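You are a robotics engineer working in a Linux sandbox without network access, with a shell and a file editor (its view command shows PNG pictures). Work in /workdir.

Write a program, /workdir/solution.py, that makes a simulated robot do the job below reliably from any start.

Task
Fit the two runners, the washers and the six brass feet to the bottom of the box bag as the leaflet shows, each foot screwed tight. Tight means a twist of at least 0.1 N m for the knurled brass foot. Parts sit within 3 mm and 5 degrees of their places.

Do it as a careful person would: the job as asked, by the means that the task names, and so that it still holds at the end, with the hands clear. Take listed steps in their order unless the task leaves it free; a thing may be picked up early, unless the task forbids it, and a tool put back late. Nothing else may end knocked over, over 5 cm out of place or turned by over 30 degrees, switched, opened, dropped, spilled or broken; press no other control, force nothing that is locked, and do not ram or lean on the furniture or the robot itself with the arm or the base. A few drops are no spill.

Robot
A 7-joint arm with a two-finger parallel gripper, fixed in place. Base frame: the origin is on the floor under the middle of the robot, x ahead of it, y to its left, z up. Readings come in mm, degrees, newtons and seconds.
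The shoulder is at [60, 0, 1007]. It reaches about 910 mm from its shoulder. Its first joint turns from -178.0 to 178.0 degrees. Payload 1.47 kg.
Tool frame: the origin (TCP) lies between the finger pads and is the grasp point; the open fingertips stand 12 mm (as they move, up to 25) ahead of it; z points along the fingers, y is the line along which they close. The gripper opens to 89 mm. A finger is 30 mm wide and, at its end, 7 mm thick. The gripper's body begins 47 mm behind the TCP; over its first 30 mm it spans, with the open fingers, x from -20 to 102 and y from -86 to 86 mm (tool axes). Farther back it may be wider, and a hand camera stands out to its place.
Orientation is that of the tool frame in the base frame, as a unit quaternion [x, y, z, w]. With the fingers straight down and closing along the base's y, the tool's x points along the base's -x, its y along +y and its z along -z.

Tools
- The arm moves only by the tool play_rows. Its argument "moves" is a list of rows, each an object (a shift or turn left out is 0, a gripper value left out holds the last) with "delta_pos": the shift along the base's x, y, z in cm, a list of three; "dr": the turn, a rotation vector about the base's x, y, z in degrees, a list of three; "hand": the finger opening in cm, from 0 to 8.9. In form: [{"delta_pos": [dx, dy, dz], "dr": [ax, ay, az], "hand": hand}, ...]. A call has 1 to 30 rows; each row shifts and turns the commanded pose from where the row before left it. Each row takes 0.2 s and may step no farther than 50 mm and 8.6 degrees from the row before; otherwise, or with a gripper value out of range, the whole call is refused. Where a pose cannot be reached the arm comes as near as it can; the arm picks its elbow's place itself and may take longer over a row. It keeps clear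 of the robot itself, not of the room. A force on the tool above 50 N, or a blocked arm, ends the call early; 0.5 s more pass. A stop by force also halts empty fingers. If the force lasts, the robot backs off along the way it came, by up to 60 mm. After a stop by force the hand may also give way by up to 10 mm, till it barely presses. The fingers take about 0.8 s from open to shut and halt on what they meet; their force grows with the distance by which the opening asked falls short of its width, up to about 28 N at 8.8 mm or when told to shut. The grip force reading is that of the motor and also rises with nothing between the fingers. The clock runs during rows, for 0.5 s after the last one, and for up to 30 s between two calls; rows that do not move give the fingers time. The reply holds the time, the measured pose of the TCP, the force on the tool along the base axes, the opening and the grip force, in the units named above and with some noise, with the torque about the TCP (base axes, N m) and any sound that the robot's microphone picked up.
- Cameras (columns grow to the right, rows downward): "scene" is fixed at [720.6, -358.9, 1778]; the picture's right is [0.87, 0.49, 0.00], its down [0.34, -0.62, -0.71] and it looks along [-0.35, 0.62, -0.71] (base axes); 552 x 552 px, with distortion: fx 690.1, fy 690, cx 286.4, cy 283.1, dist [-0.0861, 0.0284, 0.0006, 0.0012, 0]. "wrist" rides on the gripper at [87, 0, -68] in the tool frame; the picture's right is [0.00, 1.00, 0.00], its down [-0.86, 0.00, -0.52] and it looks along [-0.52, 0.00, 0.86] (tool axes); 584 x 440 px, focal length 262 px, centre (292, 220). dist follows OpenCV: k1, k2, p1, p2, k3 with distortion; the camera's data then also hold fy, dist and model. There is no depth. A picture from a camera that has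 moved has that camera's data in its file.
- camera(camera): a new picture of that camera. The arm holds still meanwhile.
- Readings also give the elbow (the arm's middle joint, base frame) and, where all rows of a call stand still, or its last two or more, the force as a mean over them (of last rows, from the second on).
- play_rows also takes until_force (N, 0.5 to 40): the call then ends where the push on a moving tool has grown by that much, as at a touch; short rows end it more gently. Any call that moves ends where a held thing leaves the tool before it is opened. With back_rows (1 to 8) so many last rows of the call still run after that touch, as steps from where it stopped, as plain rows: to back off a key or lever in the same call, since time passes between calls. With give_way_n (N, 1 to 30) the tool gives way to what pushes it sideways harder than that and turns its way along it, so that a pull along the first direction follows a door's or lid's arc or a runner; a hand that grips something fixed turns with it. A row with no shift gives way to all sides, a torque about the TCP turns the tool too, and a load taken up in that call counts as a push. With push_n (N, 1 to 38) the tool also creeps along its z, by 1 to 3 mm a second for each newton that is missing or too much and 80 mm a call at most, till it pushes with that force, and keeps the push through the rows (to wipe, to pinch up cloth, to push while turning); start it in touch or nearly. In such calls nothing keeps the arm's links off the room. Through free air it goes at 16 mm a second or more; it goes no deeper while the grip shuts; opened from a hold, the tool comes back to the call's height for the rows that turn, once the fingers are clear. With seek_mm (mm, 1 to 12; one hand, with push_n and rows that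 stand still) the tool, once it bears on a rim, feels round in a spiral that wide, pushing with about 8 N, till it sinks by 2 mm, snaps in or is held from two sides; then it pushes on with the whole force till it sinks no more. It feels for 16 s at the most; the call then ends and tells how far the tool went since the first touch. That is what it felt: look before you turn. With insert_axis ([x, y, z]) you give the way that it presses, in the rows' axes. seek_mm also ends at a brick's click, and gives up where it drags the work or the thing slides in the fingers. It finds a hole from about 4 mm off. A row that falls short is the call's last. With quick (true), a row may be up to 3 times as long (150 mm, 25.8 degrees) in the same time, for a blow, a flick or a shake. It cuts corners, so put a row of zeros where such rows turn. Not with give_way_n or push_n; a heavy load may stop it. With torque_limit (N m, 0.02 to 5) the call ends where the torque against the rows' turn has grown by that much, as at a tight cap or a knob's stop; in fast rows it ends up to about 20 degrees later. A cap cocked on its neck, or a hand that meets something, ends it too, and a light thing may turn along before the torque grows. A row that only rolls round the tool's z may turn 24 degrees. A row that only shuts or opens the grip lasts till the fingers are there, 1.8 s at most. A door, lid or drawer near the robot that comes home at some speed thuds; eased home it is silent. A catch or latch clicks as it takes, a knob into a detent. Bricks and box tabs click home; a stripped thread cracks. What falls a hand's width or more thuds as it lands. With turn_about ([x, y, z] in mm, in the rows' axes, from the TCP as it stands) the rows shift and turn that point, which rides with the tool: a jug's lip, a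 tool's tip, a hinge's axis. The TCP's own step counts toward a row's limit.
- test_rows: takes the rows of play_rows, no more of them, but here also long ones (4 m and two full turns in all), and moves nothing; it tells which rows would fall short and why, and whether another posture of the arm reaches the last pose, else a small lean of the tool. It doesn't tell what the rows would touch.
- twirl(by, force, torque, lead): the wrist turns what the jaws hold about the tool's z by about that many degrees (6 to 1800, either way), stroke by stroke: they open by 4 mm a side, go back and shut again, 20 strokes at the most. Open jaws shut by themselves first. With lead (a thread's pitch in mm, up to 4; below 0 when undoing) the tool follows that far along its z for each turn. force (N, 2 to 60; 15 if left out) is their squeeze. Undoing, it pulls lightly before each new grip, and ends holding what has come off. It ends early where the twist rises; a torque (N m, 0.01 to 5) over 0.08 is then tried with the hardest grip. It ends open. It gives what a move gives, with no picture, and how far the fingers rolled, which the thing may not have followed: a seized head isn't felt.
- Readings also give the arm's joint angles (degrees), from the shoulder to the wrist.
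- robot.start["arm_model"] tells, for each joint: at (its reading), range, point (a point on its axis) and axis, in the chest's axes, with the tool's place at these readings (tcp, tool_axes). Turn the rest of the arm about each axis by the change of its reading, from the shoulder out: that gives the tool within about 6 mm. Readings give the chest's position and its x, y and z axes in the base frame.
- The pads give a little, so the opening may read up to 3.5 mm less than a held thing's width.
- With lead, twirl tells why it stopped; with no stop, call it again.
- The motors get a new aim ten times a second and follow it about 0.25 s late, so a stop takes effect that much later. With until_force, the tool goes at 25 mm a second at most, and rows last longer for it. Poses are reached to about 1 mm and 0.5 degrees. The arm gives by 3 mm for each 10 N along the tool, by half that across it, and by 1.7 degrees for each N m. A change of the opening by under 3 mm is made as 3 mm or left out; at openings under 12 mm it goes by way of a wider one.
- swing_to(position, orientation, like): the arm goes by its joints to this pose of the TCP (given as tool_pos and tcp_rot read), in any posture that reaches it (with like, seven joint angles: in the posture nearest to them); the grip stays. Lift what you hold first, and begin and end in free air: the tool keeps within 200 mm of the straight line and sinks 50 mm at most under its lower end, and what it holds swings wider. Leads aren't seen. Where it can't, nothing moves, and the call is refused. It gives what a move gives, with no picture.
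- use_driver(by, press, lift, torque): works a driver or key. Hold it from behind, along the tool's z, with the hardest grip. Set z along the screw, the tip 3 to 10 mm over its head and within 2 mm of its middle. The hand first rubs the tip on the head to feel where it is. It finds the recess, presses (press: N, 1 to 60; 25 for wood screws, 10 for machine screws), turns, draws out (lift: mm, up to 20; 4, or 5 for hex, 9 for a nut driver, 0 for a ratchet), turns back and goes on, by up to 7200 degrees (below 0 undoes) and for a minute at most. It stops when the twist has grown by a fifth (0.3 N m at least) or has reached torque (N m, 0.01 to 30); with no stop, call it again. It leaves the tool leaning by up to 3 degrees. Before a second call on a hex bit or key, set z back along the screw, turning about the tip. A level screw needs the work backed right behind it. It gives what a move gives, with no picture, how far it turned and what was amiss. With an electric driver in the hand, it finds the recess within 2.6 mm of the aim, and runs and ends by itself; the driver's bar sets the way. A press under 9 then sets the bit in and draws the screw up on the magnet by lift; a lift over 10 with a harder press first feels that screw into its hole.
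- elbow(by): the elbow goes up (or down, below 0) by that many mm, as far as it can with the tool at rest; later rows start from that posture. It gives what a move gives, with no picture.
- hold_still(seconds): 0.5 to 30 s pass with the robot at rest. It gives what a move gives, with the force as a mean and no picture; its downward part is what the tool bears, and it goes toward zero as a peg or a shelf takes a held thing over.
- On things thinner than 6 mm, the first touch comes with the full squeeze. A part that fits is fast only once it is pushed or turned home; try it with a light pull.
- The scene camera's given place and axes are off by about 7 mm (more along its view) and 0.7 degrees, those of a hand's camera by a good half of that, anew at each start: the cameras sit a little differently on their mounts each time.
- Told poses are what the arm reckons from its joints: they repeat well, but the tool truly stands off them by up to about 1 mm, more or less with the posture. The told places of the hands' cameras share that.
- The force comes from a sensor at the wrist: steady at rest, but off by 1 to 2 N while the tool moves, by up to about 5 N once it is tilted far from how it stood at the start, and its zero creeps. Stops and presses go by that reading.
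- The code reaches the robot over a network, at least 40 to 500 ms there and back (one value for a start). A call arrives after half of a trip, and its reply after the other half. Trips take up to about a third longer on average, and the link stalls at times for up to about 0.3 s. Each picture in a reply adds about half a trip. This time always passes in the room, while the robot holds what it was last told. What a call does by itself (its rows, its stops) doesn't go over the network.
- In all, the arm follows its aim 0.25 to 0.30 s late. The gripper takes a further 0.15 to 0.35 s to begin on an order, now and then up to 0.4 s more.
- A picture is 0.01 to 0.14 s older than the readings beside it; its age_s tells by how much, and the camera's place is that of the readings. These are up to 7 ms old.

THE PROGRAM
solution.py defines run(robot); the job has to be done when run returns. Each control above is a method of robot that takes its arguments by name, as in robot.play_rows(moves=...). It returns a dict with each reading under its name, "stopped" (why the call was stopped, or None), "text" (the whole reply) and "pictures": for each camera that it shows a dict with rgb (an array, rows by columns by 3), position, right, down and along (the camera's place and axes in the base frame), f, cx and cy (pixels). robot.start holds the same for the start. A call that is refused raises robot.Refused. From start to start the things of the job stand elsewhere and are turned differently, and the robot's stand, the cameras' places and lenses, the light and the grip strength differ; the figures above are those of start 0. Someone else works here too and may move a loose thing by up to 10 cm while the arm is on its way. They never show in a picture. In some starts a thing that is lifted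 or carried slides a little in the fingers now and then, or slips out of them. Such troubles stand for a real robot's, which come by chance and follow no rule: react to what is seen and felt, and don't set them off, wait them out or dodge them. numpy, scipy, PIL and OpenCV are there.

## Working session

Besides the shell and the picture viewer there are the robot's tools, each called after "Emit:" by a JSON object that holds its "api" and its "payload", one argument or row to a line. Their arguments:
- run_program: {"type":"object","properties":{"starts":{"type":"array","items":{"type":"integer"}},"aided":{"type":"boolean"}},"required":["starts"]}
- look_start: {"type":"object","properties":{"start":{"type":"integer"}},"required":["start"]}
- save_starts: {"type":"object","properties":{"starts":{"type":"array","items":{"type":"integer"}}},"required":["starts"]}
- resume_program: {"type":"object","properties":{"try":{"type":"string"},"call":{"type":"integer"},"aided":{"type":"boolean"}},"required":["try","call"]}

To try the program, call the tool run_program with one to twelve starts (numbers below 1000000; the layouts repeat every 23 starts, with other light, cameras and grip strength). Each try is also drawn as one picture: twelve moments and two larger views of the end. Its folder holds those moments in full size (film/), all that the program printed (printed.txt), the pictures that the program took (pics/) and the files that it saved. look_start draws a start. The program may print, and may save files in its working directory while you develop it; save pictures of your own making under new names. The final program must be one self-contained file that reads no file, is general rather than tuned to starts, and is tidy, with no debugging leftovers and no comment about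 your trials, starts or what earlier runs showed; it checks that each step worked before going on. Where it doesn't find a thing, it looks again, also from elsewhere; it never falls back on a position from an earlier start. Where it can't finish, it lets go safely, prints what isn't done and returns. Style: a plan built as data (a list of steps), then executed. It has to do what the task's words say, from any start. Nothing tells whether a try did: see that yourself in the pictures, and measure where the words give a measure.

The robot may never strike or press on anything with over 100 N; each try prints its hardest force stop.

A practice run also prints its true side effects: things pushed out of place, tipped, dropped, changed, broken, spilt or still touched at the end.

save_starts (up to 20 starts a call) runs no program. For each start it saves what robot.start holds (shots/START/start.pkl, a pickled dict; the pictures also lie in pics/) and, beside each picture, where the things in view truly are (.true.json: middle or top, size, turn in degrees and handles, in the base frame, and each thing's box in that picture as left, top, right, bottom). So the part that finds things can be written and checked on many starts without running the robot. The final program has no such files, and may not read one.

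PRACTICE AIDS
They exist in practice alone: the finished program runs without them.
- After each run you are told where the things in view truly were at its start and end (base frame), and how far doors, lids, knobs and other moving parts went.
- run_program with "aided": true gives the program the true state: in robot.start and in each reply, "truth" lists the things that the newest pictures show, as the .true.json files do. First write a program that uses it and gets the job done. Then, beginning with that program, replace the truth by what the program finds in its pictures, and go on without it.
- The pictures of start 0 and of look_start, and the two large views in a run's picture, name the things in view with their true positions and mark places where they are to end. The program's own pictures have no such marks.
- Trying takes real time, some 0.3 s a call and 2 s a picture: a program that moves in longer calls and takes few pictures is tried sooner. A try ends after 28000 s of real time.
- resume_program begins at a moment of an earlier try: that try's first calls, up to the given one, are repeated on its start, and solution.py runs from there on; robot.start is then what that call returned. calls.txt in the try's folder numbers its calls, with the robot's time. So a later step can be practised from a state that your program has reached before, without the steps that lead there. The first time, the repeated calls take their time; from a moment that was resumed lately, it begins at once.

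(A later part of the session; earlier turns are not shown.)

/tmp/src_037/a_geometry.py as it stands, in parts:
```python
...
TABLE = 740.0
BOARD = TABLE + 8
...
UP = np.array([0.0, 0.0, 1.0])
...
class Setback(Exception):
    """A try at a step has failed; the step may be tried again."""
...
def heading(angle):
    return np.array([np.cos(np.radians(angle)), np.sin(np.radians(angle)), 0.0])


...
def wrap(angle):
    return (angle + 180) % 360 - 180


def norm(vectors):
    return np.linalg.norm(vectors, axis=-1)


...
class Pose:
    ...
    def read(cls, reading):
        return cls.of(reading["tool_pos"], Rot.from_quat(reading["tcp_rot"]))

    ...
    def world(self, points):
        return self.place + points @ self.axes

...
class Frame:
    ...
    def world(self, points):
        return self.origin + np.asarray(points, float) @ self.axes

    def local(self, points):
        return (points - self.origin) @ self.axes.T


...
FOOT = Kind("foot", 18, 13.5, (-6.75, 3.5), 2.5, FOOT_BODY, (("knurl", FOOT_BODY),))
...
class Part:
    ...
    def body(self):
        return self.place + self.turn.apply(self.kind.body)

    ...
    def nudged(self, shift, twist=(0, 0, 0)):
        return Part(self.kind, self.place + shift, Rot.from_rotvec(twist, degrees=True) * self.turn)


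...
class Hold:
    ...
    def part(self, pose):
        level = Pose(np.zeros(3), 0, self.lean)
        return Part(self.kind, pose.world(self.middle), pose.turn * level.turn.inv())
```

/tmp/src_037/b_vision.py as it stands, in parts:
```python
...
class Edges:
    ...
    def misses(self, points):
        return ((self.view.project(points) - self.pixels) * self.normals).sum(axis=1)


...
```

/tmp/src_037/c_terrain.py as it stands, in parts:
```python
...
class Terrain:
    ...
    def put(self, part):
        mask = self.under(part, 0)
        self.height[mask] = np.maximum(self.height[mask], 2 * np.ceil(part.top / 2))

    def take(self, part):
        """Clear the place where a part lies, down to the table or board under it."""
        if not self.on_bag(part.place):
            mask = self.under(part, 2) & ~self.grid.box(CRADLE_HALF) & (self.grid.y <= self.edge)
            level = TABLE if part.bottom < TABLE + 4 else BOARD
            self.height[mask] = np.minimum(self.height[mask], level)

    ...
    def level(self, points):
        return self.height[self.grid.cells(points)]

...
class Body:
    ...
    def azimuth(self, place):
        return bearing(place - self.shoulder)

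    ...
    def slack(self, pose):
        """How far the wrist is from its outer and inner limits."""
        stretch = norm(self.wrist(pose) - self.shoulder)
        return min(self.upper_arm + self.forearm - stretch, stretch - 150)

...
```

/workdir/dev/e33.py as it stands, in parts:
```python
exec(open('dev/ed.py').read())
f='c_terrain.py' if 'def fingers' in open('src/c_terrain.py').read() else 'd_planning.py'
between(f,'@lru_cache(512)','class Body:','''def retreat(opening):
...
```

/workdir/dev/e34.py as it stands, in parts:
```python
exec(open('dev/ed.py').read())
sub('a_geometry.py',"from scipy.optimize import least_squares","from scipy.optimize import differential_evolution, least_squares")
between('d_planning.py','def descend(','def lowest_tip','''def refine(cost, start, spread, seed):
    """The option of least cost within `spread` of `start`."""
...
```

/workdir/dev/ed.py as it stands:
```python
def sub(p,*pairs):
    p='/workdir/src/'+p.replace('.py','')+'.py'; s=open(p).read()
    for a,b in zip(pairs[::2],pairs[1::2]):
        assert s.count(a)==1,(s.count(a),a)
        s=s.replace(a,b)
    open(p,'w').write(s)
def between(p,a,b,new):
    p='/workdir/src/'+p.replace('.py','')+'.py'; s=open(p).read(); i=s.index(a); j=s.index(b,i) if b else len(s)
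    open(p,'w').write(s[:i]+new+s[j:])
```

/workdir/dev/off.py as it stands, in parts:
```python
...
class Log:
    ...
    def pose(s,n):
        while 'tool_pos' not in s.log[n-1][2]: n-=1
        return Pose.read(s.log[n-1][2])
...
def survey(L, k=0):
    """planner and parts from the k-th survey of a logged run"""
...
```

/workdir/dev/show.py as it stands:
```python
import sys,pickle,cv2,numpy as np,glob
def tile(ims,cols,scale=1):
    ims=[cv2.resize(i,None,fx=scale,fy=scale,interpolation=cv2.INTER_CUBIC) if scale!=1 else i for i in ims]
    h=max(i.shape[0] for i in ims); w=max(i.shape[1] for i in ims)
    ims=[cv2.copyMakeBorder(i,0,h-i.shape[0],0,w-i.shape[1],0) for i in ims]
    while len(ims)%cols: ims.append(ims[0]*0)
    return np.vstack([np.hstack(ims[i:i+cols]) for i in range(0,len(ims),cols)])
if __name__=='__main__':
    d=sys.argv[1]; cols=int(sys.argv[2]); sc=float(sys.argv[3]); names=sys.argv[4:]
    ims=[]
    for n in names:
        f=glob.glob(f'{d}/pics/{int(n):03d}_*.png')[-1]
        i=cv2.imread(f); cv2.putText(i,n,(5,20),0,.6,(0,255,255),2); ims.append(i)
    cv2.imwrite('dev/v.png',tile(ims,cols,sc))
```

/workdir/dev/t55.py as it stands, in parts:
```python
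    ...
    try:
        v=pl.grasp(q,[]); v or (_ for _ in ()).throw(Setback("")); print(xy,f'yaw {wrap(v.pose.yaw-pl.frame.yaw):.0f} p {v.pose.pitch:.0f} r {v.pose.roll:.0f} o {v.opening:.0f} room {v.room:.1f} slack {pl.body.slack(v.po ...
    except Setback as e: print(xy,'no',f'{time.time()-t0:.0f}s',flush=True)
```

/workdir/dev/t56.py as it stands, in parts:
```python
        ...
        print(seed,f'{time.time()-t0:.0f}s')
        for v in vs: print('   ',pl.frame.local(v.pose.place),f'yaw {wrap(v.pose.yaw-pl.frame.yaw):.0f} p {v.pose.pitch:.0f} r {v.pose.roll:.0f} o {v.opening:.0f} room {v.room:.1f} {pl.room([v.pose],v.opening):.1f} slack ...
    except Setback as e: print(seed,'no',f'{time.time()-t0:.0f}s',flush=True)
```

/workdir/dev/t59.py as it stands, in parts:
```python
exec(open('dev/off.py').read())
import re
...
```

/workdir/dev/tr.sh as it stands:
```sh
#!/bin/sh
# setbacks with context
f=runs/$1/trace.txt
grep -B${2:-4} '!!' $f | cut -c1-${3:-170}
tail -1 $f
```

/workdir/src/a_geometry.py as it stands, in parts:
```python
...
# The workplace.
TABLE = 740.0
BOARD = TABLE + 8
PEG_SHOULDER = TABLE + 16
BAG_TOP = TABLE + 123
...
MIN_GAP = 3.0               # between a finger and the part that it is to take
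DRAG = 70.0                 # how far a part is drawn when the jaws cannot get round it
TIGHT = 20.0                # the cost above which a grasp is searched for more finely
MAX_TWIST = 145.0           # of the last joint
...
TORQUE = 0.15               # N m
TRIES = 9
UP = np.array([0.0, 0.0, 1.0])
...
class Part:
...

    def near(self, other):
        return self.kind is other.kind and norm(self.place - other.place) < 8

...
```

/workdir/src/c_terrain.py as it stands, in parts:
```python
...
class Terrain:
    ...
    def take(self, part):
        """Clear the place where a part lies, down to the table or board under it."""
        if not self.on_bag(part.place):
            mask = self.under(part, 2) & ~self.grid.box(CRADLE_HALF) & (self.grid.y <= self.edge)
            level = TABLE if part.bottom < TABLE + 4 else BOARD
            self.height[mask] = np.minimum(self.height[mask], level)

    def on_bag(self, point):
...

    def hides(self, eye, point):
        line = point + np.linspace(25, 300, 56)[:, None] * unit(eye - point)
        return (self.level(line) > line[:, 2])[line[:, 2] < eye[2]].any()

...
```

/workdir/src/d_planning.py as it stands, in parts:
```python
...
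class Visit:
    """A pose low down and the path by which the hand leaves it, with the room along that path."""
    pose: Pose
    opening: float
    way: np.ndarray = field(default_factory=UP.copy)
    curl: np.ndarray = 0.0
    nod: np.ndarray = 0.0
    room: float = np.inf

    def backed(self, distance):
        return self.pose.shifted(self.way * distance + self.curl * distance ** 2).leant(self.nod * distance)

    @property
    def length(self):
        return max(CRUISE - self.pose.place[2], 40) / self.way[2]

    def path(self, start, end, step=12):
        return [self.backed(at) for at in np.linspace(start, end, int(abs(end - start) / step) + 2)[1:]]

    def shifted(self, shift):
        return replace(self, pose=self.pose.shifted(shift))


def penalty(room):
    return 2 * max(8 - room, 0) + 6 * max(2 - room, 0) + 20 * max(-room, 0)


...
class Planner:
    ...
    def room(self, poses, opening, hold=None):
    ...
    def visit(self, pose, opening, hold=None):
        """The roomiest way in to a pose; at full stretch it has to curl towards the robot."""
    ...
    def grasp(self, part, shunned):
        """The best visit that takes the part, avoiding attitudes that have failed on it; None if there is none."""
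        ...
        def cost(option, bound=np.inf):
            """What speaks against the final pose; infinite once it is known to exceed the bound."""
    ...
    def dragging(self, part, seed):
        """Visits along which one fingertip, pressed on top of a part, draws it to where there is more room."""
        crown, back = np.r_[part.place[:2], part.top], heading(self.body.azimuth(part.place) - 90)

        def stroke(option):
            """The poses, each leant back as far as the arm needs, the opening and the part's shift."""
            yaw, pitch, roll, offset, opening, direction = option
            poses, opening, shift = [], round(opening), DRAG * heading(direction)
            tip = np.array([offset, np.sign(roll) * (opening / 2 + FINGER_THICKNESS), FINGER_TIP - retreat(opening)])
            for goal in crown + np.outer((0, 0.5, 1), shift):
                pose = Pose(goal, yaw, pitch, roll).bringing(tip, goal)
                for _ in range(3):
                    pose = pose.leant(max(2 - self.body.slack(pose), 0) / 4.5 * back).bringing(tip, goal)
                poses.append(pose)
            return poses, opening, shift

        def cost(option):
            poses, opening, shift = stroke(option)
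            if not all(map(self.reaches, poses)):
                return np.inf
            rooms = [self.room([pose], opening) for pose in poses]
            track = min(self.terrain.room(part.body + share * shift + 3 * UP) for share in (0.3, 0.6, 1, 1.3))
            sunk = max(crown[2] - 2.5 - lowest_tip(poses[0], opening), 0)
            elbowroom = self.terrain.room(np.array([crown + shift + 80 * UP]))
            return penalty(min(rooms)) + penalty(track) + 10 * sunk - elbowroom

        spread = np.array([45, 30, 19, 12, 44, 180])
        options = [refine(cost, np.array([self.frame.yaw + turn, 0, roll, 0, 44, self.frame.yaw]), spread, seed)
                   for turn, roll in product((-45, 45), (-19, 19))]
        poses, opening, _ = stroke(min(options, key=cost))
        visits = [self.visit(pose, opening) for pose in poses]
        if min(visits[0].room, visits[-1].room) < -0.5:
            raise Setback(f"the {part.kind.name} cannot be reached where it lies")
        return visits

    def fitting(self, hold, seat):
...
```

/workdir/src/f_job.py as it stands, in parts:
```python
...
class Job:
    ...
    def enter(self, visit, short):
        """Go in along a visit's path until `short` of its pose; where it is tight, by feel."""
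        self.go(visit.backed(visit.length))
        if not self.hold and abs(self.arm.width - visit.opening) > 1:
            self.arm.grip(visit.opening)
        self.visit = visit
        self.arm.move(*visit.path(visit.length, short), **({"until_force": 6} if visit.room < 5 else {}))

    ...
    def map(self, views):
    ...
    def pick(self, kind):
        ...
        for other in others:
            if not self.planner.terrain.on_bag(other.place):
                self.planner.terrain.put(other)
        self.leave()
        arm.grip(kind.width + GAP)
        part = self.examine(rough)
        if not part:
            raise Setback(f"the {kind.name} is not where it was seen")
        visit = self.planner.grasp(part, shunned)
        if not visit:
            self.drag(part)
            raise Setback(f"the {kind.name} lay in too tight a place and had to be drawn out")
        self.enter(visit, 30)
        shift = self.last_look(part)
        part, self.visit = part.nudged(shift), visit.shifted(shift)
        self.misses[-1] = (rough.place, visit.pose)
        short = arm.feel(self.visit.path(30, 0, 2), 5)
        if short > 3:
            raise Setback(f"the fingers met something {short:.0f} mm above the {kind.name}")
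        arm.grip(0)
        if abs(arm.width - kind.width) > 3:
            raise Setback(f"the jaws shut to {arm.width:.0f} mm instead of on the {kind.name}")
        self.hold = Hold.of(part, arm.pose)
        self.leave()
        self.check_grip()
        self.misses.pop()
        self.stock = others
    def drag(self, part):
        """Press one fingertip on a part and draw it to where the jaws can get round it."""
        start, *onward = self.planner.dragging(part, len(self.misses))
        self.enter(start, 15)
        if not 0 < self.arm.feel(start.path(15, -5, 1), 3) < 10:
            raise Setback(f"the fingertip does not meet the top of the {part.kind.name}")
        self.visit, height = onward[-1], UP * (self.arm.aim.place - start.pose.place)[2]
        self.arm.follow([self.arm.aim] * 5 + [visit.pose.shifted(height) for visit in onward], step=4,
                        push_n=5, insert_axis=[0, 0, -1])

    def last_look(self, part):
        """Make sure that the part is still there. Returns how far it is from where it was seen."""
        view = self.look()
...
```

```bash
cd /workdir; sed -n '/^# .* screw on the far left/,$p' runs/037_start48/trace.txt | cut -c1-190 | awk '$1>=600 || /grasp|!!|^#|drag|rest/' | tail -90; ls runs/037_start48
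```

```text
# 219 screw on the far left foot
    grasp [-172.7 -277.1  746. ] yaw -30 p 0 r 0 o 30 room 9 slack 207 [ 0.   0.  20.7] lean 0
    depth foot 3.2 lean 0.3
# 241 screw on the far middle foot
    grasp [-121.3 -122.6  746.2] yaw -15 p 0 r 0 o 30 room 9 slack 249 [ 0.   0.  20.7] lean 0
    depth foot 2.9 lean 0.2
# 264 screw on the far right foot
    grasp [-103.8 -309.   745.6] yaw -90 p 0 r 0 o 46 room 8 slack 227 [-0.   0.  20.4] lean 0
    depth foot 2.9 lean 0.5
# 289 screw on the near left foot
    grasp [138.5 185.7 746.4] yaw 15 p 30 r 0 o 30 room 12 slack 17 [-12.    0.   20.5] lean 30
    rest [ -0.   42.5 869.3] yaw 0 p 30 o 30 room 12 tilt 0
    grasp [  0.3  42.4 869.1] yaw 0 p 0 r 0 o 30 room 8 slack 78 [ 0.   0.  20.7] lean 0
    depth foot 2.5 lean 0.2
# 327 screw on the near middle foot
    grasp [106.2 -22.9 745.1] yaw -44 p -1 r 2 o 36 room -1 slack 1 [-11.8   0.   21.9] lean -1
  !! 336 the arm was stopped: stopped in row 12: the force on the tool changed by as much as was asked; the commanded pose now lies on the row's line, as far along as the tool got
    map 356 [0, 0, 2] edge 328. top 862.6 [ 0.2  4.3  8.9  0.2 -0.   0.5]
    grasp [ 46.1 227.1 749. ] yaw 15 p 12 r 0 o 30 room 12 slack 21 [-0.  -0.  22.3] lean 12
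    rest [  0.  -42.5 869.3] yaw 0 p 12 o 30 room 8 tilt 0
  !! 370 the arm was stopped: stopped in row 3: the held thing left the tool; the commanded pose is now the measured one
    grasp [106.4 -23.2 746.3] yaw -44 p -2 r 3 o 36 room -1 slack 3 [-11.8   0.   21.3] lean -2
  !! 379 the arm was stopped: stopped in row 11: the force on the tool changed by as much as was asked; the commanded pose now lies on the row's line, as far along as the tool got
    map 401 [0, 0, 2] edge 328. top 862.6 [ 0.2  4.3  8.9  0.2 -0.   0.5]
    grasp [ 50.8 164.1 746.4] yaw 133 p -18 r -0 o 28 room 7 slack 14 [-3.1  0.  25.3] lean 162
    rest [  0.  -42.5 872.8] yaw 90 p 56 o 24 room 2 tilt 106
    grasp [  0.8 -46.  872.1] yaw 90 p -14 r 0 o 26 room 2 slack 84 [-4.9  0.  21.2] lean 76
    rest [ -0.   42.5 873.8] yaw 90 p 56 o 24 room 2 tilt 20
    grasp [ -0.2  42.4 869.8] yaw 0 p 0 r 0 o 30 room 8 slack 78 [ 0.   0.  20.7] lean 0
    depth foot 1.5 lean 0.4
# 459 screw on the near right foot
    grasp [106.1 -22.9 745.7] yaw -44 p -2 r 2 o 34 room -0 slack 1 [-11.4  -0.   21.7] lean -2
  !! 468 the arm was stopped: stopped in row 12: the force on the tool changed by as much as was asked; the commanded pose now lies on the row's line, as far along as the tool got
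    map 488 [0, 0, 1] edge 328. top 862.6 [ 0.2  4.3  8.9  0.2 -0.   0.5]
    grasp [106.5 -23.1 746.3] yaw -44 p -3 r 3 o 34 room -0 slack 1 [-11.4   0.   21.7] lean -3
  !! 497 the arm was stopped: stopped in row 12: the force on the tool changed by as much as was asked; the commanded pose now lies on the row's line, as far along as the tool got
    map 516 [0, 0, 1] edge 328. top 862.6 [ 0.2  4.3  8.9  0.2 -0.   0.5]
    grasp [106.4 -22.7 745.4] yaw -44 p -1 r 2 o 36 room -0 slack 1 [-11.7   0.   21.5] lean -1
  !! 525 the arm was stopped: stopped in row 12: the force on the tool changed by as much as was asked; the commanded pose now lies on the row's line, as far along as the tool got
    map 547 [0, 0, 3] edge 328. top 862.6 [ 0.2  4.3  8.9  0.2 -0.   0.5]
  !! 554 the foot is not where it was seen
    map 574 [0, 0, 1] edge 328. top 862.6 [ 0.2  4.3  8.9  0.2 -0.   0.5]
    grasp [106.2 -22.9 746.2] yaw -44 p -2 r 2 o 35 room -0 slack 1 [-11.8   0.   21.2] lean -2
  !! 583 the arm was stopped: stopped in row 11: the force on the tool changed by as much as was asked; the commanded pose now lies on the row's line, as far along as the tool got
  602 elbow t1473 [ 532.4   92.3 1060.5] F [ 0.4 -0.9 -0.7] g 88.7 J [-11. -22.  22.   3.  36.  10.] None []
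    map 602 [0, 0, 1] edge 328. top 862.6 [ 0.2  4.3  8.9  0.2 -0.   0.5]
  607 elbow t1488 [744.4 -27.1 818.4] F [ 0.4 -0.6 -1.1] g 30.3 J [-18.  42.  14.  29.  32. -77.] None []
    608 locate foot [760.1 149.6 747. ] shift [ 0.3  0.8 -1.5] tilt 0 true-est [-0.4  1.6  1.5] tilt 0
    grasp [106.4 -22.7 745.5] yaw -44 p -1 r 1 o 35 room -0 slack 1 [-11.9   0.   21.3] lean -1
  611 play_rows t1530 [769.7 143.9 818.8] F [ 0.6 -0.1 -0.5] g 34.3 J [ 14.  72. -10.  12.  80.  53.] stopped in row 11: the force on the tool changed by as much  []
  !! 611 the arm was stopped: stopped in row 11: the force on the tool changed by as much as was asked; the commanded pose now lies on the row's line, as far along as the tool got
  619 elbow t1544 [ 475.1  363.9 1060.9] F [ 0.3 -0.8 -0.7] g 88.4 J [ 20.  -1.  28. -29.  52.  63.] None []
  622 elbow t1548 [ 714.1  363.2 1059.7] F [ 0.2 -0.7 -0.7] g 88.4 J [ 22.  40.  21. -35.  62.  46.] None []
  625 elbow t1552 [ 764.3  173.4 1059.6] F [ 0.1 -0.9 -0.7] g 88.4 J [  0.  30.  22. -25.  49.  28.] None []
  628 elbow t1556 [ 713.9  -77.6 1059.9] F [ 0.2 -0.8 -0.8] g 88.4 J [-28.  14.  22.  -2.  39.  -6.] None []
  633 elbow t1563 [ 584.2  114.  1060.1] F [ 0.2 -1.1 -1. ] g 88.4 J [-23. -12.  35.  -0.  36.  14.] None []
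    map 633 [0, 0, 2] edge 328. top 862.6 [ 0.2  4.3  8.9  0.2 -0.   0.5]
  636 elbow t1573 [782.5  48.3 865.6] F [ 0.7 -0.6 -0.8] g 29.9 J [-19.  45.  25.  10.  34. -57.] None []
    639 locate foot [776.2 172.1 753.9] None
  !! 639 the foot is not where it was seen
  644 elbow t1586 [ 422.7  195.2 1060.7] F [ 0.5 -1.2 -0.8] g 88.4 J [ 24. -33.  10. -16.  46.  42.] None []
  647 elbow t1589 [ 423.6  384.5 1060.7] F [ 0.1 -1.  -0.7] g 88.4 J [ 22.  -5.  32. -27.  54.  68.] None []
  650 elbow t1593 [ 662.7  384.3 1059.3] F [ 0.4 -0.8 -0.9] g 88.4 J [ 21.  32.  24. -38.  60.  53.] None []
  653 elbow t1596 [ 713.5  194.8 1060.3] F [ 0.3 -0.7 -0.7] g 88.4 J [ -0.  20.  23. -26.  46.  33.] None []
  660 elbow t1606 [ 533.2  134.7 1061. ] F [ 0.4 -1.  -1. ] g 88.4 J [-14. -21.  30.   2.  37.  16.] None []
    map 660 [0, 0, 1] edge 328. top 862.6 [ 0.2  4.3  8.9  0.2 -0.   0.5]
  665 elbow t1620 [643.8  35.5 924.8] F [ 0.5 -0.2 -0.7] g 29.6 J [-18.  18.  24. -11.  48.  11.] None []
    666 locate foot [760.1 149.8 746.8] shift [ 0.1  0.7 -1.5] tilt 0 true-est [-0.2  1.6  1.7] tilt 0
    grasp [106.2 -22.6 745.3] yaw -44 p -1 r 2 o 35 room -0 slack 1 [-11.9   0.   21.7] lean -1
  669 play_rows t1661 [772.1 145.8 797.3] F [ 0.5 -0.1 -0.7] g 34.7 J [  8.  76.  14. -12.  79.  58.] None []
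  671 play_rows t1666 [772.3 144.7 766.5] F [ 0.5  0.  -0.6] g 34.7 J [  7.  77.  15. -13.  75.  58.] None []
    rest [  0.  -42.5 871.5] yaw 0 p 15 o 30 room 9 tilt 16
  675 elbow t1674 [648.  129.9 940.5] F [ 0.6 -0.5 -1. ] g 18.4 J [-10.  18.  26. -16.  45.  24.] None []
  677 play_rows t1680 [659.8 130.1 894.6] F [ 0.4 -0.4 -0.4] g 18.4 J [ -8.  24.  24. -20.  40.  27.] stopped in row 15: the force on the tool changed by as much  []
  682 elbow t1688 [608.1  53.  962.3] F [ 0.3 -0.2 -0.7] g 29.6 J [-18.   9.  25.  -6.  51.  10.] None []
  685 elbow t1691 [614.1 204.8 962.3] F [ 0.5 -0.5 -1. ] g 29.6 J [ -3.  18.  28. -15.  56.  31.] None []
    686 locate foot [653.5 130.2 869.3] shift [ 0.3 -0.5 -0.2] tilt 0 true-est [0.2 1.3 0.9] tilt 0
    grasp [ -0.2 -43.6 869.1] yaw 0 p 0 r 0 o 30 room 8 slack 102 [ 0.   0.  20.7] lean 0
  688 elbow t1695 [653.7 129.9 940.5] F [ 0.8 -0.4 -0.4] g 29.6 J [ 8. 28.  6. -3. 69. 14.] None []
    690 last_look foot shift [0.2 0.1 0. ] tilt 0.0 err 0.43 true-est [-0.   1.2  0.9] tilt 0
  691 play_rows t1701 [654.  129.7 888.5] F [ 1.  -0.1 -0.4] g 29.6 J [ 8. 31.  6. -4. 61. 14.] None []
    696 sight_hold foot shift [ 0.1 -0.5 -0.1] tilt 0.3 err 0.38 true-est [0.  1.9 0.8] tilt 1
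    696 bag_shift stud shift [-1.3  1.1  0. ] tilt 0.0 err 0.29 
  698 play_rows t1712 [616.   89.9 905.5] F [ 2.  -0.2 -0.8] g 18.4 J [ 3. 21.  7. -3. 59. -3.] stopped in row 11: the force on the tool changed by as much  []
  699 play_rows t1716 [615.9  89.9 905.5] F [3.6 0.2 0.6] g 18.4 J [ 3. 21.  7. -3. 59. -3.] None []
    depth foot 2.4 lean 0.3
  700 twirl t1734 [616.2  89.7 905.1] F [ 0.7 -0.2 -0.5] g 28.6 J [ 18.  21. -10.   4.  59. 112.] None ['fingers rolled: 300.0']
    702 confirm foot shift [-1.   0.5  0. ] tilt 0.0 err 0.39 true-est [0.2 2.1 0.7] tilt 0
# 703 withdraw the hand
real 2305 calls 704 t 1742.1 {'play_rows': 1442, 'camera': 123, 'swing_to': 4, 'hold_still': 3, 'elbow': 49, 'twirl': 294}
calls.txt
film
film.png
log.pkl
pics
printed.txt
solution.py
trace.txt
```

```bash
cd /workdir; sed -n 1,60p runs/037_start46/trace.txt | cut -c1-200
```

```text
# 0 find the bag and the parts
  4 swing_to t5 [ 344.4  422.  1120.1] F [ 0.   1.  -0.9] g 88.8 J [ 56. -17.   0.  -0.  45.   0.] None []
  5 hold_still t6 [ 344.   422.  1120.4] F [ 0.4  1.3 -1.1] g 88.8 J [ 56. -17.   0.  -0.  45.   0.] None []
  11 elbow t12 [  83.5  470.5 1060.8] F [ 0.4  1.1 -1.1] g 88.8 J [ 57. -21.  34. -14.  48.  54.] None []
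  14 elbow t16 [ 254.   639.5 1059.2] F [ 0.2  1.1 -0.9] g 88.8 J [ 51.  21.  32. -36.  52.  51.] None []
  17 elbow t20 [ 423.6  541.1 1059.8] F [ 0.5  1.2 -0.8] g 88.8 J [ 31.  14.  30. -21.  41.  26.] None []
  20 elbow t24 [ 565.1  327.8 1060.8] F [ 0.5  1.3 -1.4] g 88.8 J [  9.   3.  23.  10.  37. -20.] None []
  25 elbow t31 [ 338.4  370.6 1059.7] F [ 0.4  0.8 -1.1] g 88.8 J [ 34. -26.  19.   7.  37.   4.] None []
  28 elbow t34 [324.4 441.4 940.2] F [ 0.5 -0.1  0.2] g 88.8 J [33. 11. 28. -6. 61. 18.] None []
  35 elbow t47 [366.5 483.2 930. ] F [ 0.1  0.  -0.4] g 88.8 J [ 34.  24.  28. -12.  65. -70.] None []
    map 35 [2, 6, 6] edge 328. top 863. [ 4.2 -2.5  3.3 -0.2  0.4 -0.1]
# 35 lay the far runner
  38 elbow t57 [146.4 392.2 891.7] F [ 0.4  0.1 -0.3] g 38. J [ 40. -16.  40.   7.  38.  29.] None []
  41 elbow t62 [ 94.7 413.2 824.3] F [1.7 0.9 0.1] g 38. J [ 88.  17.  20. -58.  70. 147.] None []
    42 locate runner [233.3 350.  759.2] shift [ 0.2 -0.   0. ] tilt 0 true-est [ 0.5  0.1 -0.2] tilt 0
    grasp [-191.2    7.   759.2] yaw 86 p 0 r 0 o 38 room 12 slack 165 [ 0.   0.  19.9] lean -0
  44 elbow t69 [233.9 350.4 940.2] F [ 0.  -0.2 -0.4] g 38. J [109. -19. -43. -15.  59. -55.] None []
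    46 last_look runner shift [ 0.  -0.4  0. ] tilt 0.0 err 0.35 true-est [ 0.5  0.5 -0.2] tilt 0
  47 play_rows t77 [233.  349.5 779.1] F [ 0.   0.4 -0.2] g 38. J [112.  10. -46.  14.  29. -78.] None []
  49 play_rows t81 [233.4 349.5 940.5] F [ 0.3 -0.1 -0.3] g 0. J [110. -19. -44. -15.  60. -55.] stopped in row 8: the held thing left the tool; the commande []
  !! 49 the arm was stopped: stopped in row 8: the held thing left the tool; the commanded pose is now the measured one
  52 elbow t87 [ 268.2  318.7 1029.3] F [-0.3 -0.2 -0.2] g 30. J [ 76. -20. -16.  -6.  74.   5.] None []
  58 elbow t96 [  60.7  465.5 1060.5] F [ 0.3  1.1 -1. ] g 88.8 J [ 68. -19.  28. -20.  51.  61.] None []
  61 elbow t99 [ 231.3  635.6 1060. ] F [ 0.6  1.2 -1.4] g 88.8 J [ 60.  18.  23. -32.  51.  51.] None []
  70 elbow t112 [ 315.3  366.9 1060.7] F [ 0.3  1.  -1.1] g 88.8 J [ 34. -30.  21.   8.  38.   5.] None []
    map 70 [2, 6, 6] edge 328. top 863. [ 4.2 -2.5  3.3 -0.2  0.4 -0.1]
  73 elbow t121 [166.  411.6 892. ] F [-0.1  0.3 -0.4] g 38.4 J [ 34. -11.  43.   4.  38.  30.] None []
  76 elbow t126 [114.6 431.9 823.6] F [ 1.4  1.  -0.3] g 38.4 J [ 98.  18.   7. -57.  66. 144.] None []
    77 locate runner [252.7 369.1 759.3] shift [ 0.3 -0.3 -0.3] tilt 0 true-est [-0.   0.2 -0. ] tilt 180
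    nograsp [-164.1    6.6  759. ]
    drag [-201.2   -3.6  791.2] yaw -60 p -2 r -14 o 72 room 12
    drag [-224.   -30.1  791.2] yaw -60 p -2 r -14 o 72 room 12
    drag [-246.9  -56.6  791.2] yaw -60 p -2 r -14 o 72 room 12
  81 play_rows t152 [233.7 335.7 791. ] F [ 0.  -0.6  1.9] g 72.4 J [68. 11. -5. -0. 49. 79.] stopped in row 20: the force on the tool changed by as much  []
  82 play_rows t158 [239.2 267.  785.3] F [-0.5  1.4  4.4] g 74. J [65.  2. -7. -3. 44. 75.] None []
  !! 82 the runner lay in too tight a place and had to be drawn out
  90 elbow t172 [ 112.   445.  1059.4] F [ 0.4  0.7 -1. ] g 88.8 J [ 67. -24.  22. -16.  48.  53.] None []
  101 elbow t187 [ 366.   345.9 1059.5] F [ 0.4  1.1 -0.9] g 88.8 J [ 36. -26.  12.   6.  36.  -0.] None []
    map 101 [2, 5, 6] edge 328. top 863. [ 4.2 -2.5  3.3 -0.2  0.4 -0.1]
  104 elbow t198 [118.  357.6 824.4] F [ 1.5  1.1 -0.3] g 38. J [ 78.   9.  28. -59.  66. 149.] None []
    107 locate runner [257.  294.5 759.3] shift [ 0.1 -0.3 -0.2] tilt 0 true-est [-0.2 -0.2 -0.1] tilt 180
    grasp [-213.9  -49.1  759.1] yaw 86 p 0 r 0 o 38 room 12 slack 129 [ 0.   0.  19.9] lean -0
  109 elbow t206 [258.  294.8 939.7] F [-0.1  0.3 -0.2] g 38. J [ 78. -22. -20.  -9.  59. -67.] None []
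    111 last_look runner shift [-0.3 -0.2  0. ] tilt 0.0 err 0.35 true-est [ 0.1  0.  -0.1] tilt 180
  112 play_rows t215 [256.7 294.8 779. ] F [-0.1  0.   0.5] g 38. J [ 79.   1. -22.   1.  26. -75.] None []
  116 elbow t223 [398.6 507.  939.4] F [ 0.2  0.2 -0.7] g 26. J [ 72.  30. -21.  11.  69. -85.] None []
    118 sight_hold runner shift [-0.2  0.3 -0.3] tilt 0.0 err 0.44 true-est [-0.1 -0.5 -0.2] tilt 180
    118 bag_shift stud shift [0.1 0.2 0. ] tilt 0.0 err 0.13 
    118 bag_shift stud shift [-0.1  0.1  0. ] tilt 0.0 err 0.19 
    118 bag_shift stud shift [-0.1 -0.1  0. ] tilt 0.0 err 0.19 
  120 play_rows t232 [399.6 506.8 887.8] F [-0.2 -0.2  1.1] g 26. J [ 71.  32. -19.  12.  62. -86.] stopped in row 28: the force on the tool changed by as much  []
  121 play_rows t236 [399.7 506.6 887.7] F [-0.9 -0.9  2.8] g 26. J [ 71.  32. -19.  12.  62. -86.] None []
    depth runner 18.8 lean 0.1
    124 confirm runner shift [-0.8  0.2  0. ] tilt 0.0 err 0.38 true-est [ 0.9 -0.5  0. ] tilt 180
# 125 lay the near runner
    130 locate runner [279.9 356.5 759.2] shift [-0.5 -1.  -0.1] tilt 0 true-est [-0.4  0.5 -0.1] tilt 0
    grasp [-154.9  -21.4  759.1] yaw 82 p 0 r 0 o 38 room 12 slack 192 [ 0.   0.  19.9] lean -0
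  132 elbow t256 [278.6 356.2 939.5] F [ 0.1 -0.3  0.1] g 37.6 J [115. -14. -54. -13.  59. -58.] None []
    134 last_look runner shift [-0.1  0.   0. ] tilt 0.0 err 0.32 true-est [-0.3  0.4 -0.1] tilt 0
  135 play_rows t264 [280.  355.6 778.1] F [-0.1  0.  -0.2] g 37.6 J [110.  17. -49.  25.  32. -87.] None []
```

```bash
cd /workdir; cat dev/pic.py; grep -n camera runs/037_start46/calls.txt | sed -n 20,50p | cut -c1-80; python3 dev/pic.py 037_start46 2 f 39 42 74 77
```

```text
import pickle,sys,cv2,numpy as np
sys.path.insert(0,'dev'); from show import tile
d=pickle.load(open(f'runs/{sys.argv[1]}/log.pkl','rb')); cols=int(sys.argv[2]); crop=sys.argv[3]; ims=[]
for n in sys.argv[4:]:
    im=np.ascontiguousarray(d['log'][int(n)-1][2]['picture']['rgb'][...,::-1])
    if crop=='c': im=cv2.resize(im[130:330,192:392],None,fx=2.5,fy=2.5,interpolation=cv2.INTER_CUBIC)
    cv2.putText(im,n,(5,20),0,.6,(0,255,255),2); ims.append(im)
cv2.imwrite('dev/v.png',tile(ims,cols))
60:60 98.3 s camera
63:63 101.9 s camera
65:65 105.0 s camera
67:67 107.8 s camera
69:69 110.7 s camera
74:74 121.1 s camera
77:77 126.3 s camera
87:87 168.1 s camera
89:89 170.8 s camera
92:92 174.5 s camera
94:94 177.2 s camera
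96:96 180.2 s camera
98:98 183.2 s camera
100:100 186.0 s camera
105:105 198.1 s camera
107:107 201.2 s camera
111:111 210.1 s camera
118:118 224.1 s camera
124:124 239.4 s camera
128:128 246.5 s camera
130:130 249.8 s camera
134:134 259.8 s camera
142:142 274.5 s camera
148:148 289.2 s camera
153:153 298.2 s camera
156:156 301.8 s camera
161:161 310.9 s camera
167:167 323.7 s camera
171:171 333.1 s camera
174:174 337.4 s camera
179:179 345.6 s camera
```

```bash
cd /workdir; python3 dev/pic.py 037_start46 2 f 39 42 74 77 105 107
```

```text
(no output)
```

View /workdir/dev/v.png

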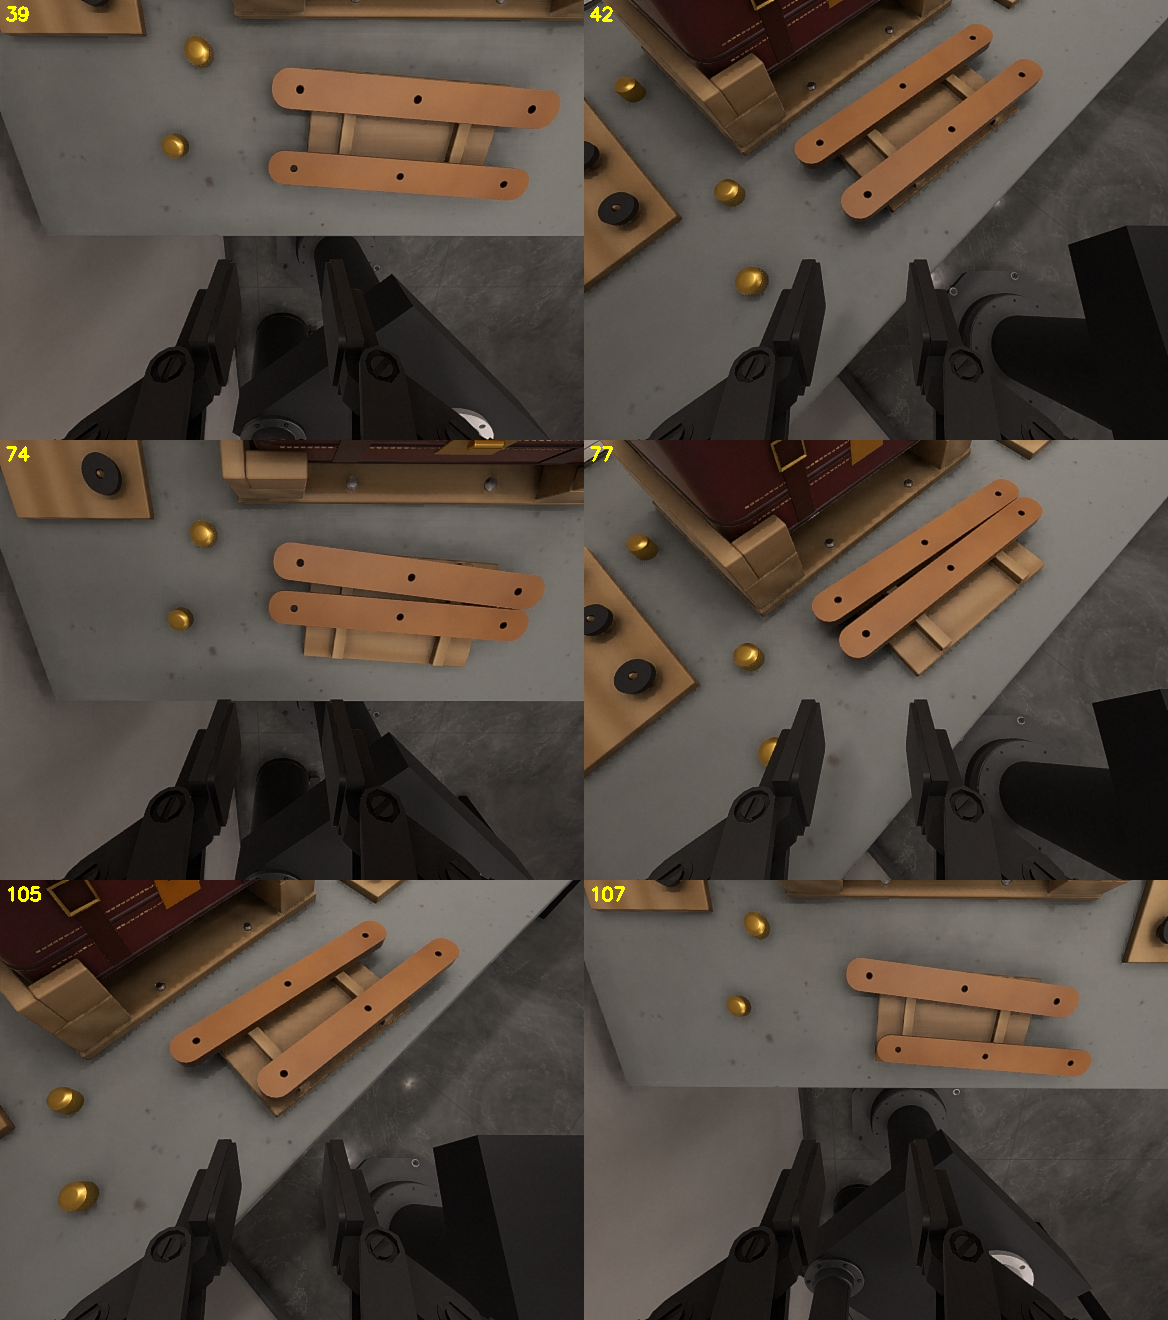

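```bash
cd /workdir; cat > /tmp/e1.py <<'EOF'
exec(open('dev/ed.py').read())
sub('a_geometry',
'''DRAG = 70.0                 # how far a part is drawn when the jaws cannot get round it
''','''LONG_DRAG = 70.0            # how far a part is drawn over the table when the jaws cannot get round it
SHORT_DRAG = 20.0           # the same on a loose support, which may come along
''',
'TRIES = 9','TRIES = 12',
'''TABLE = 740.0
''','''TABLE = 740.0
TABLE_FRONT = -240.0
''',
'''    def near(self, other):''','''    @property
    def on_table(self):
        return self.bottom < TABLE + 4

    def near(self, other):''')
sub('c_terrain','''            level = TABLE if part.bottom < TABLE + 4 else BOARD
            self.height[mask] = np.minimum(self.height[mask], level)
''','''            self.height[mask] = np.minimum(self.height[mask], TABLE if part.on_table else BOARD)
''','''    def hides(self, eye, point):''','''    def bears(self, part):
        """Whether a part would have something under it, well away from the table's front edge."""
        return (self.level(part.place) > part.bottom - 20
                and self.grid.frame.local(part.place)[0] > TABLE_FRONT + 25)

    def hides(self, eye, point):''')
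sub('d_planning',
'''        """Visits along which one fingertip, pressed on top of a part, draws it to where there is more room."""
        crown, back = np.r_[part.place[:2], part.top], heading(self.body.azimuth(part.place) - 90)
''','''        """Visits along which one fingertip, pressed on top of a part, draws it to more room; None if it cannot."""
        crown, back = np.r_[part.place[:2], part.top], heading(self.body.azimuth(part.place) - 90)
        distance = LONG_DRAG if part.on_table else SHORT_DRAG
''',
'DRAG * heading(direction)','distance * heading(direction)',
'''            if not all(map(self.reaches, poses)):
                return np.inf
            rooms = [self.room([pose], opening) for pose in poses]
            track = min(self.terrain.room(part.body + share * shift + 3 * UP) for share in (0.3, 0.6, 1, 1.3))
''','''            if not all(map(self.reaches, poses)) or not self.terrain.bears(part.nudged(1.3 * shift)):
                return np.inf
            rooms = [self.room([pose], opening) for pose in poses]
            track = [self.terrain.room(part.body + share * shift + 3 * UP) for share in (0.3, 0.6, 1.3, 1)]
''',
'''            elbowroom = self.terrain.room(np.array([crown + shift + 80 * UP]))
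            return penalty(min(rooms)) + penalty(track) + 10 * sunk - elbowroom
''','''            elbowroom = self.terrain.room(np.array([crown + shift + 80 * UP])) + min(track[-1], SHORT_DRAG)
            return penalty(min(rooms)) + penalty(min(track)) + 10 * sunk - elbowroom
''',
'''        poses, opening, _ = stroke(min(options, key=cost))
        visits = [self.visit(pose, opening) for pose in poses]
        if min(visits[0].room, visits[-1].room) < -0.5:
            raise Setback(f"the {part.kind.name} cannot be reached where it lies")
        return visits
''','''        best = min(options, key=cost)
        poses, opening, _ = stroke(best)
        visits = [self.visit(pose, opening) for pose in poses]
        return visits if cost(best) < np.inf and min(visits[0].room, visits[-1].room) >= -0.5 else None
''')
sub('f_job',
'''        visit = self.planner.grasp(part, shunned)
        if not visit:
            self.drag(part)
            raise Setback(f"the {kind.name} lay in too tight a place and had to be drawn out")
        self.enter(visit, 30)
        shift = self.last_look(part)
        part, self.visit = part.nudged(shift), visit.shifted(shift)
        self.misses[-1] = (rough.place, visit.pose)
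''','''        visit = self.planner.grasp(part, shunned)
        cramped = not visit or (shunned and visit.room < 2 and part.on_table)
        if cramped and self.drag(part):
            raise Setback(f"the {kind.name} lay in too tight a place and had to be drawn out")
        if not visit:
            raise Setback(f"the {kind.name} cannot be reached where it lies")
        self.misses[-1] = (rough.place, visit.pose)
        self.enter(visit, 30)
        shift = self.last_look(part)
        part, self.visit = part.nudged(shift), visit.shifted(shift)
''',
'''        """Press one fingertip on a part and draw it to where the jaws can get round it."""
        start, *onward = self.planner.dragging(part, len(self.misses))
''','''        """Draw a part with one fingertip to where the jaws can get round it. Returns whether that was possible."""
        visits = self.planner.dragging(part, len(self.misses))
        if not visits:
            return False
        start, *onward = visits
''',
'''                        push_n=5, insert_axis=[0, 0, -1])

''','''                        push_n=5, insert_axis=[0, 0, -1])
        return True

''')
EOF
python3 /tmp/e1.py; sed -i 's/    for v in vs: _note(.    drag./    for v in vs or (): _note(\x27    drag\x27/' dev/hook.py; grep -n "drag" dev/hook.py
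cat > dev/t57.py <<'EOF'
exec(open('dev/off.py').read())
run,k,xy,kind=eval(sys.argv[1])
L=Log(run); pl,PP,V=survey(L,k)
p=min([q for q in PP if q.kind is kind],key=lambda p:norm(pl.frame.local(p.place)[:2]-xy)); pl.terrain.take(p)
for q in PP:
    if q is not p: pl.terrain.put(q)
if kind is FOOT: p=Part(FOOT,pl.frame.world([*xy,746.75]))
print(pl.frame.local(p.place))
for seed in range(int(sys.argv[2])):
    t0=time.time()
    vs=pl.dragging(p,seed)
    print(seed,f'{time.time()-t0:.0f}s', bool(vs))
    for v in (vs or [])[::2]: print('   ',pl.frame.local(v.pose.place),f'yaw {wrap(v.pose.yaw-pl.frame.yaw):.0f} p {v.pose.pitch:.0f} r {v.pose.roll:.0f} o {v.opening:.0f} room {v.room:.1f} {pl.room([v.pose],v.opening):.1f} slack {pl.body.slack(v.pose):.0f}',flush=True)
EOF
(python3 dev/t57.py "'037_start46',1,(-164,6),RUNNER" 2; python3 dev/t57.py "'037_start48',0,(106.2,-22.9),FOOT" 3) > /tmp/o1 2>&1 &
grep -h -A3 nograsp runs/035_start5/trace.txt runs/035_start28/trace.txt runs/036_start51/trace.txt | cut -c1-120; wait; cat /tmp/o1
```

```text
42:_dragging = Planner.dragging
44:    vs = _dragging(self, part, seed)
45:    for v in vs or (): _note('    drag', self.frame.local(v.pose.place), f'yaw {wrap(v.pose.yaw-self.frame.yaw):.0f} p {v.pose.pitch:.0f} r {v.pose.roll:.0f} o {v.opening:.0f} room {v.room:.0f}')
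47:Planner.dragging = _d
    nograsp [108.8  79.6 746.9]
    drag [141.5 100.2 788.3] yaw -35 p -5 r 29 o 83 room 4
    drag [149.1  66.  788.3] yaw -35 p -5 r 29 o 83 room 4
    drag [156.5  31.8 788.7] yaw -35 p -5 r 29 o 83 room 5
--
    nograsp [108.9  79.6 747.6]
    drag [141.1 103.6 789.6] yaw -34 p -6 r 30 o 88 room 3
    drag [145.1 137.2 792.1] yaw -33 p -3 r 33 o 88 room 3
    drag [148.5 170.6 794.8] yaw -33 p -0 r 37 o 88 room 3
--
    nograsp [108.9  79.5 747.4]
    drag [141.9  99.  788.5] yaw -37 p -5 r 28 o 82 room 4
    drag [150.2  65.  788.7] yaw -37 p -5 r 28 o 82 room 5
    drag [158.3  30.9 789.1] yaw -37 p -5 r 29 o 82 room 4
[-164.1    7.   759.3]
0 12s True
    [-184.9   -5.4  794.3] yaw -62 p 9 r -16 o 49 room 12.0 13.3 slack 233
    [-204.9   -5.4  794.3] yaw -62 p 9 r -16 o 49 room 12.0 33.3 slack 214
1 9s True
    [-172.8  -27.   796.2] yaw -22 p 13 r -19 o 72 room 12.0 14.7 slack 190
    [-192.8  -27.   796.2] yaw -22 p 13 r -19 o 72 room 12.0 34.7 slack 172
[106.2 -22.9 746.8]
0 23s True
    [121.7 -25.9 778.3] yaw -44 p -3 r 4 o 7 room 3.4 3.4 slack 2
    [129.4  42.8 779.6] yaw -44 p 0 r 9 o 7 room 3.3 3.3 slack 3
1 22s True
    [121.6 -26.4 778.3] yaw -45 p -3 r 5 o 7 room 3.4 3.4 slack 3
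    [130.2  42.2 779.6] yaw -45 p -0 r 9 o 7 room 3.5 3.5 slack 3
2 22s True
    [121.5 -24.6 778.6] yaw -44 p -1 r 3 o 7 room 3.2 3.2 slack 2
    [130.6  43.8 780. ] yaw -44 p 3 r 8 o 7 room 3.1 3.1 slack 3
```

```bash
cd /workdir; cat > /tmp/e1.py <<'EOF'
exec(open('dev/ed.py').read())
sub('d_planning','np.array([45, 30, 19, 12, 44, 180])','np.array([45, 30, 19, 12, 38, 180])','0, roll, 0, 44, self.frame.yaw]','0, roll, 0, 50, self.frame.yaw]')
EOF
python3 /tmp/e1.py
(python3 dev/t57.py "'037_start48',0,(106.2,-22.9),FOOT" 3;  python3 dev/t57.py "'036_start51',0,(108.9,79.5),FOOT" 3) > /tmp/o1 2>&1 &
python3 dev/t57.py "'035_start5',0,(108.8,79.6),FOOT" 4;python3 dev/t57.py "'035_start28',0,(108.8,79.6),FOOT" 3; wait; cat /tmp/o1; dev/tr.sh 037_start53 4 200; dev/tr.sh 037_start62 4 200
```

```text
[108.8  79.6 746.8]
0 24s True
    [137.8  90.3 786.3] yaw -41 p -5 r 24 o 63 room 3.0 3.0 slack 2
    [153.2  22.  786.5] yaw -41 p -5 r 24 o 63 room 3.3 3.3 slack 2
1 23s True
    [141.9 101.2 788.1] yaw -35 p -5 r 29 o 85 room 4.1 4.1 slack 2
    [156.8  32.8 788.5] yaw -35 p -5 r 29 o 85 room 4.3 4.3 slack 2
2 23s True
    [141.8 102.7 788.1] yaw -35 p -5 r 29 o 87 room 3.9 3.9 slack 2
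    [156.7  34.3 788.5] yaw -35 p -5 r 29 o 87 room 3.8 3.8 slack 2
3 25s True
    [141.9 101.9 788.4] yaw -34 p -5 r 29 o 86 room 3.8 3.8 slack 2
    [157.1  33.5 788.9] yaw -34 p -5 r 30 o 86 room 4.3 4.3 slack 2
[108.8  79.6 746.8]
0 24s True
    [140.4 104.1 788.5] yaw -33 p -5 r 29 o 87 room 2.1 2.1 slack 2
    [147.3 171.3 793.6] yaw -33 p 1 r 36 o 87 room 2.2 2.3 slack 1
1 23s True
    [142.6  50.6 774.8] yaw 41 p 16 r -3 o 76 room 2.0 2.0 slack 2
    [151.8 -18.8 774.5] yaw 41 p 15 r -2 o 76 room 2.2 2.2 slack 5
2 24s True
    [141.6 103.4 788.9] yaw -33 p -5 r 30 o 88 room 1.9 1.9 slack 2
    [149.7 170.2 794.3] yaw -32 p 0 r 37 o 88 room 1.9 1.9 slack 1
[106.2 -22.9 746.8]
0 23s True
    [122.  -24.4 778.6] yaw -48 p -5 r 5 o 12 room 3.1 3.2 slack 2
    [129.8  44.3 780. ] yaw -48 p -2 r 10 o 12 room 3.0 3.0 slack 3
1 23s True
    [122.5 -25.2 778.6] yaw -50 p -5 r 5 o 13 room 2.8 2.9 slack 2
    [133.4 -94.3 778.8] yaw -50 p -5 r 6 o 13 room 3.0 3.0 slack 2
2 23s True
    [121.1 -21.8 779. ] yaw -47 p -5 r 5 o 14 room 2.8 2.9 slack 2
    [129.1  46.9 780.3] yaw -47 p -2 r 10 o 14 room 2.8 2.8 slack 3
[108.9  79.5 746.8]
0 25s True
    [142.4 101.5 788.2] yaw -35 p -5 r 29 o 86 room 4.2 4.2 slack 2
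    [156.7  33.  788.4] yaw -35 p -5 r 29 o 86 room 4.4 4.4 slack 2
1 24s True
    [142.  101.2 788.2] yaw -35 p -5 r 29 o 85 room 3.9 3.9 slack 2
    [156.8  32.8 788.5] yaw -35 p -5 r 29 o 85 room 4.6 4.6 slack 2
2 23s True
    [142.4 101.9 788.7] yaw -34 p -5 r 30 o 87 room 4.2 4.2 slack 2
    [157.4  33.5 789.1] yaw -34 p -5 r 31 o 87 room 4.3 4.3 slack 2
    grasp [  94.9 -154.3  746.8] yaw -90 p 2 r 0 o 30 room 8 slack 32 [-6.   0.  19.6] lean 2
    265 last_look foot shift [0.2 0.1 0. ] tilt 0.0 err 0.21 true-est [-0.2 -0.1  0.2] tilt 0
  266 play_rows t556 [748.6  66.1 766.2] F [-0.4  0.  -0.7] g 31.2 J [10. 60. -8.  5. 61. 94.] None []
  268 play_rows t559 [748.7  70.3 910.5] F [-0.5  0.  -1.2] g 0. J [10. 53. -8.  5. 80. 94.] stopped in row 6: the held thing left the tool; the commande []
  !! 268 the arm was stopped: stopped in row 6: the held thing left the tool; the commanded pose is now the measured one
--
    grasp [ 78.2 293.1 746.4] yaw 36 p 35 r -0 o 32 room 8 slack 3 [-10.4  -0.   21.6] lean 35
    323 last_look foot shift [-0.5 -0.1  0. ] tilt 0.0 err 0.32 true-est [ 0.8 -0.3  0.6] tilt 0
  324 play_rows t704 [728.8 514.9 770.1] F [-0.8  0.3 -1.1] g 31.5 J [ 33.  81.  14. -22.  31.  10.] None []
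  326 play_rows t707 [679.2 478.7 858.8] F [-0.9  0.3 -1.1] g 0. J [ 28.  50.  13. -25.  20.  18.] stopped in row 5: the held thing left the tool; the commande []
  !! 326 the arm was stopped: stopped in row 5: the held thing left the tool; the commanded pose is now the measured one
--
    drag [  18.9 -178.8  781.9] yaw -61 p -5 r -0 o 29 room 12
    drag [  51.5 -191.5  781.9] yaw -61 p -5 r -0 o 29 room 12
  455 play_rows t1074 [641.5  60.3 781.9] F [-1.2  0.4 -0.2] g 27.9 J [11. 37. -8. 12. 49. 58.] stopped in row 20: the force on the tool changed by as much  []
  456 play_rows t1080 [706.6  34.  774. ] F [-2.   1.   4.4] g 27.9 J [ 7. 50. -8. 12. 58. 57.] None []
  !! 456 the foot lay in too tight a place and had to be drawn out
  !! 457 the arm was stopped: it fell short
real 1809 calls 535 t 1287.7 {'play_rows': 1195, 'camera': 98, 'swing_to': 2, 'hold_still': 1, 'elbow': 26, 'twirl': 315}
  40 elbow t63 [136.6 383.3 939.7] F [0.1 0.2 0. ] g 37.7 J [109. -15. -29.  -9.  58. -49.] None []
    42 last_look runner shift [-0.1  0.1  0. ] tilt 0.0 err 0.32 true-est [-0.8 -0.2 -0.4] tilt 0
  43 play_rows t71 [137.  384.1 778.8] F [-0.2  0.3  0.1] g 37.7 J [112.   8. -32.   9.  28. -63.] None []
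  45 play_rows t74 [137.2 384.1 902.8] F [ 0.   0.1 -0.2] g 0. J [110. -12. -30.  -8.  52. -51.] stopped in row 5: the held thing left the tool; the commande []
  !! 45 the arm was stopped: stopped in row 5: the held thing left the tool; the commanded pose is now the measured one
--
  102 play_rows t184 [294.3 541.5 887.8] F [-0.3 -0.4  0.8] g 26.1 J [ 67.  27.  -0.   0.  59. -68.] None []
    depth runner 19.2 lean 0.1
    105 confirm runner shift [-0.3 -0.2  0. ] tilt 0.0 err 0.32 true-est [-0.6 -0.2 -0.4] tilt 0
# 106 lay the near runner
  !! 110 the arm was stopped: it fell short
--
    143 bag_shift stud shift [ 0.2 -0.2  0. ] tilt 0.0 err 0.33 
    143 bag_shift stud shift [ 0.8 -0.6  0. ] tilt 0.0 err 0.63 
  145 play_rows t264 [243.9 489.2 904.8] F [ 0.1  0.1 -0.3] g 26.1 J [ 69.  14.   0.  -0.  56. -65.] stopped in row 10: the force on the tool changed by as much  []
  146 play_rows t268 [243.4 489.  893.9] F [-0.2 -0.2 -0.2] g 26.1 J [ 69.  14.   1.  -0.  54. -65.] None []
  !! 146 the runner does not go on its stud
--
    373 locate foot [218.1 710.6 746.1] shift [ 0.1 -0.1  0.6] tilt 0 true-est [-1.2  0.5  0.3] tilt 0
    grasp [102.  173.9 746.7] yaw 105 p 0 r 0 o 46 room 12 slack 7 [ 0.   0.  19.8] lean -0
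  375 elbow t770 [207.4 675.9 939.8] F [ 0.  -0.2  0.2] g 30.7 J [ 68.  56.  27. -22.  87. -65.] None []
    378 last_look foot shift [0. 0. 0.] tilt 0.0 err inf true-est [-54.2  14.5   0.3] tilt 0
  !! 378 the foot has moved
real 1506 calls 493 t 1052.6 {'play_rows': 1002, 'camera': 100, 'swing_to': 5, 'hold_still': 3, 'elbow': 31, 'twirl': 309}
```

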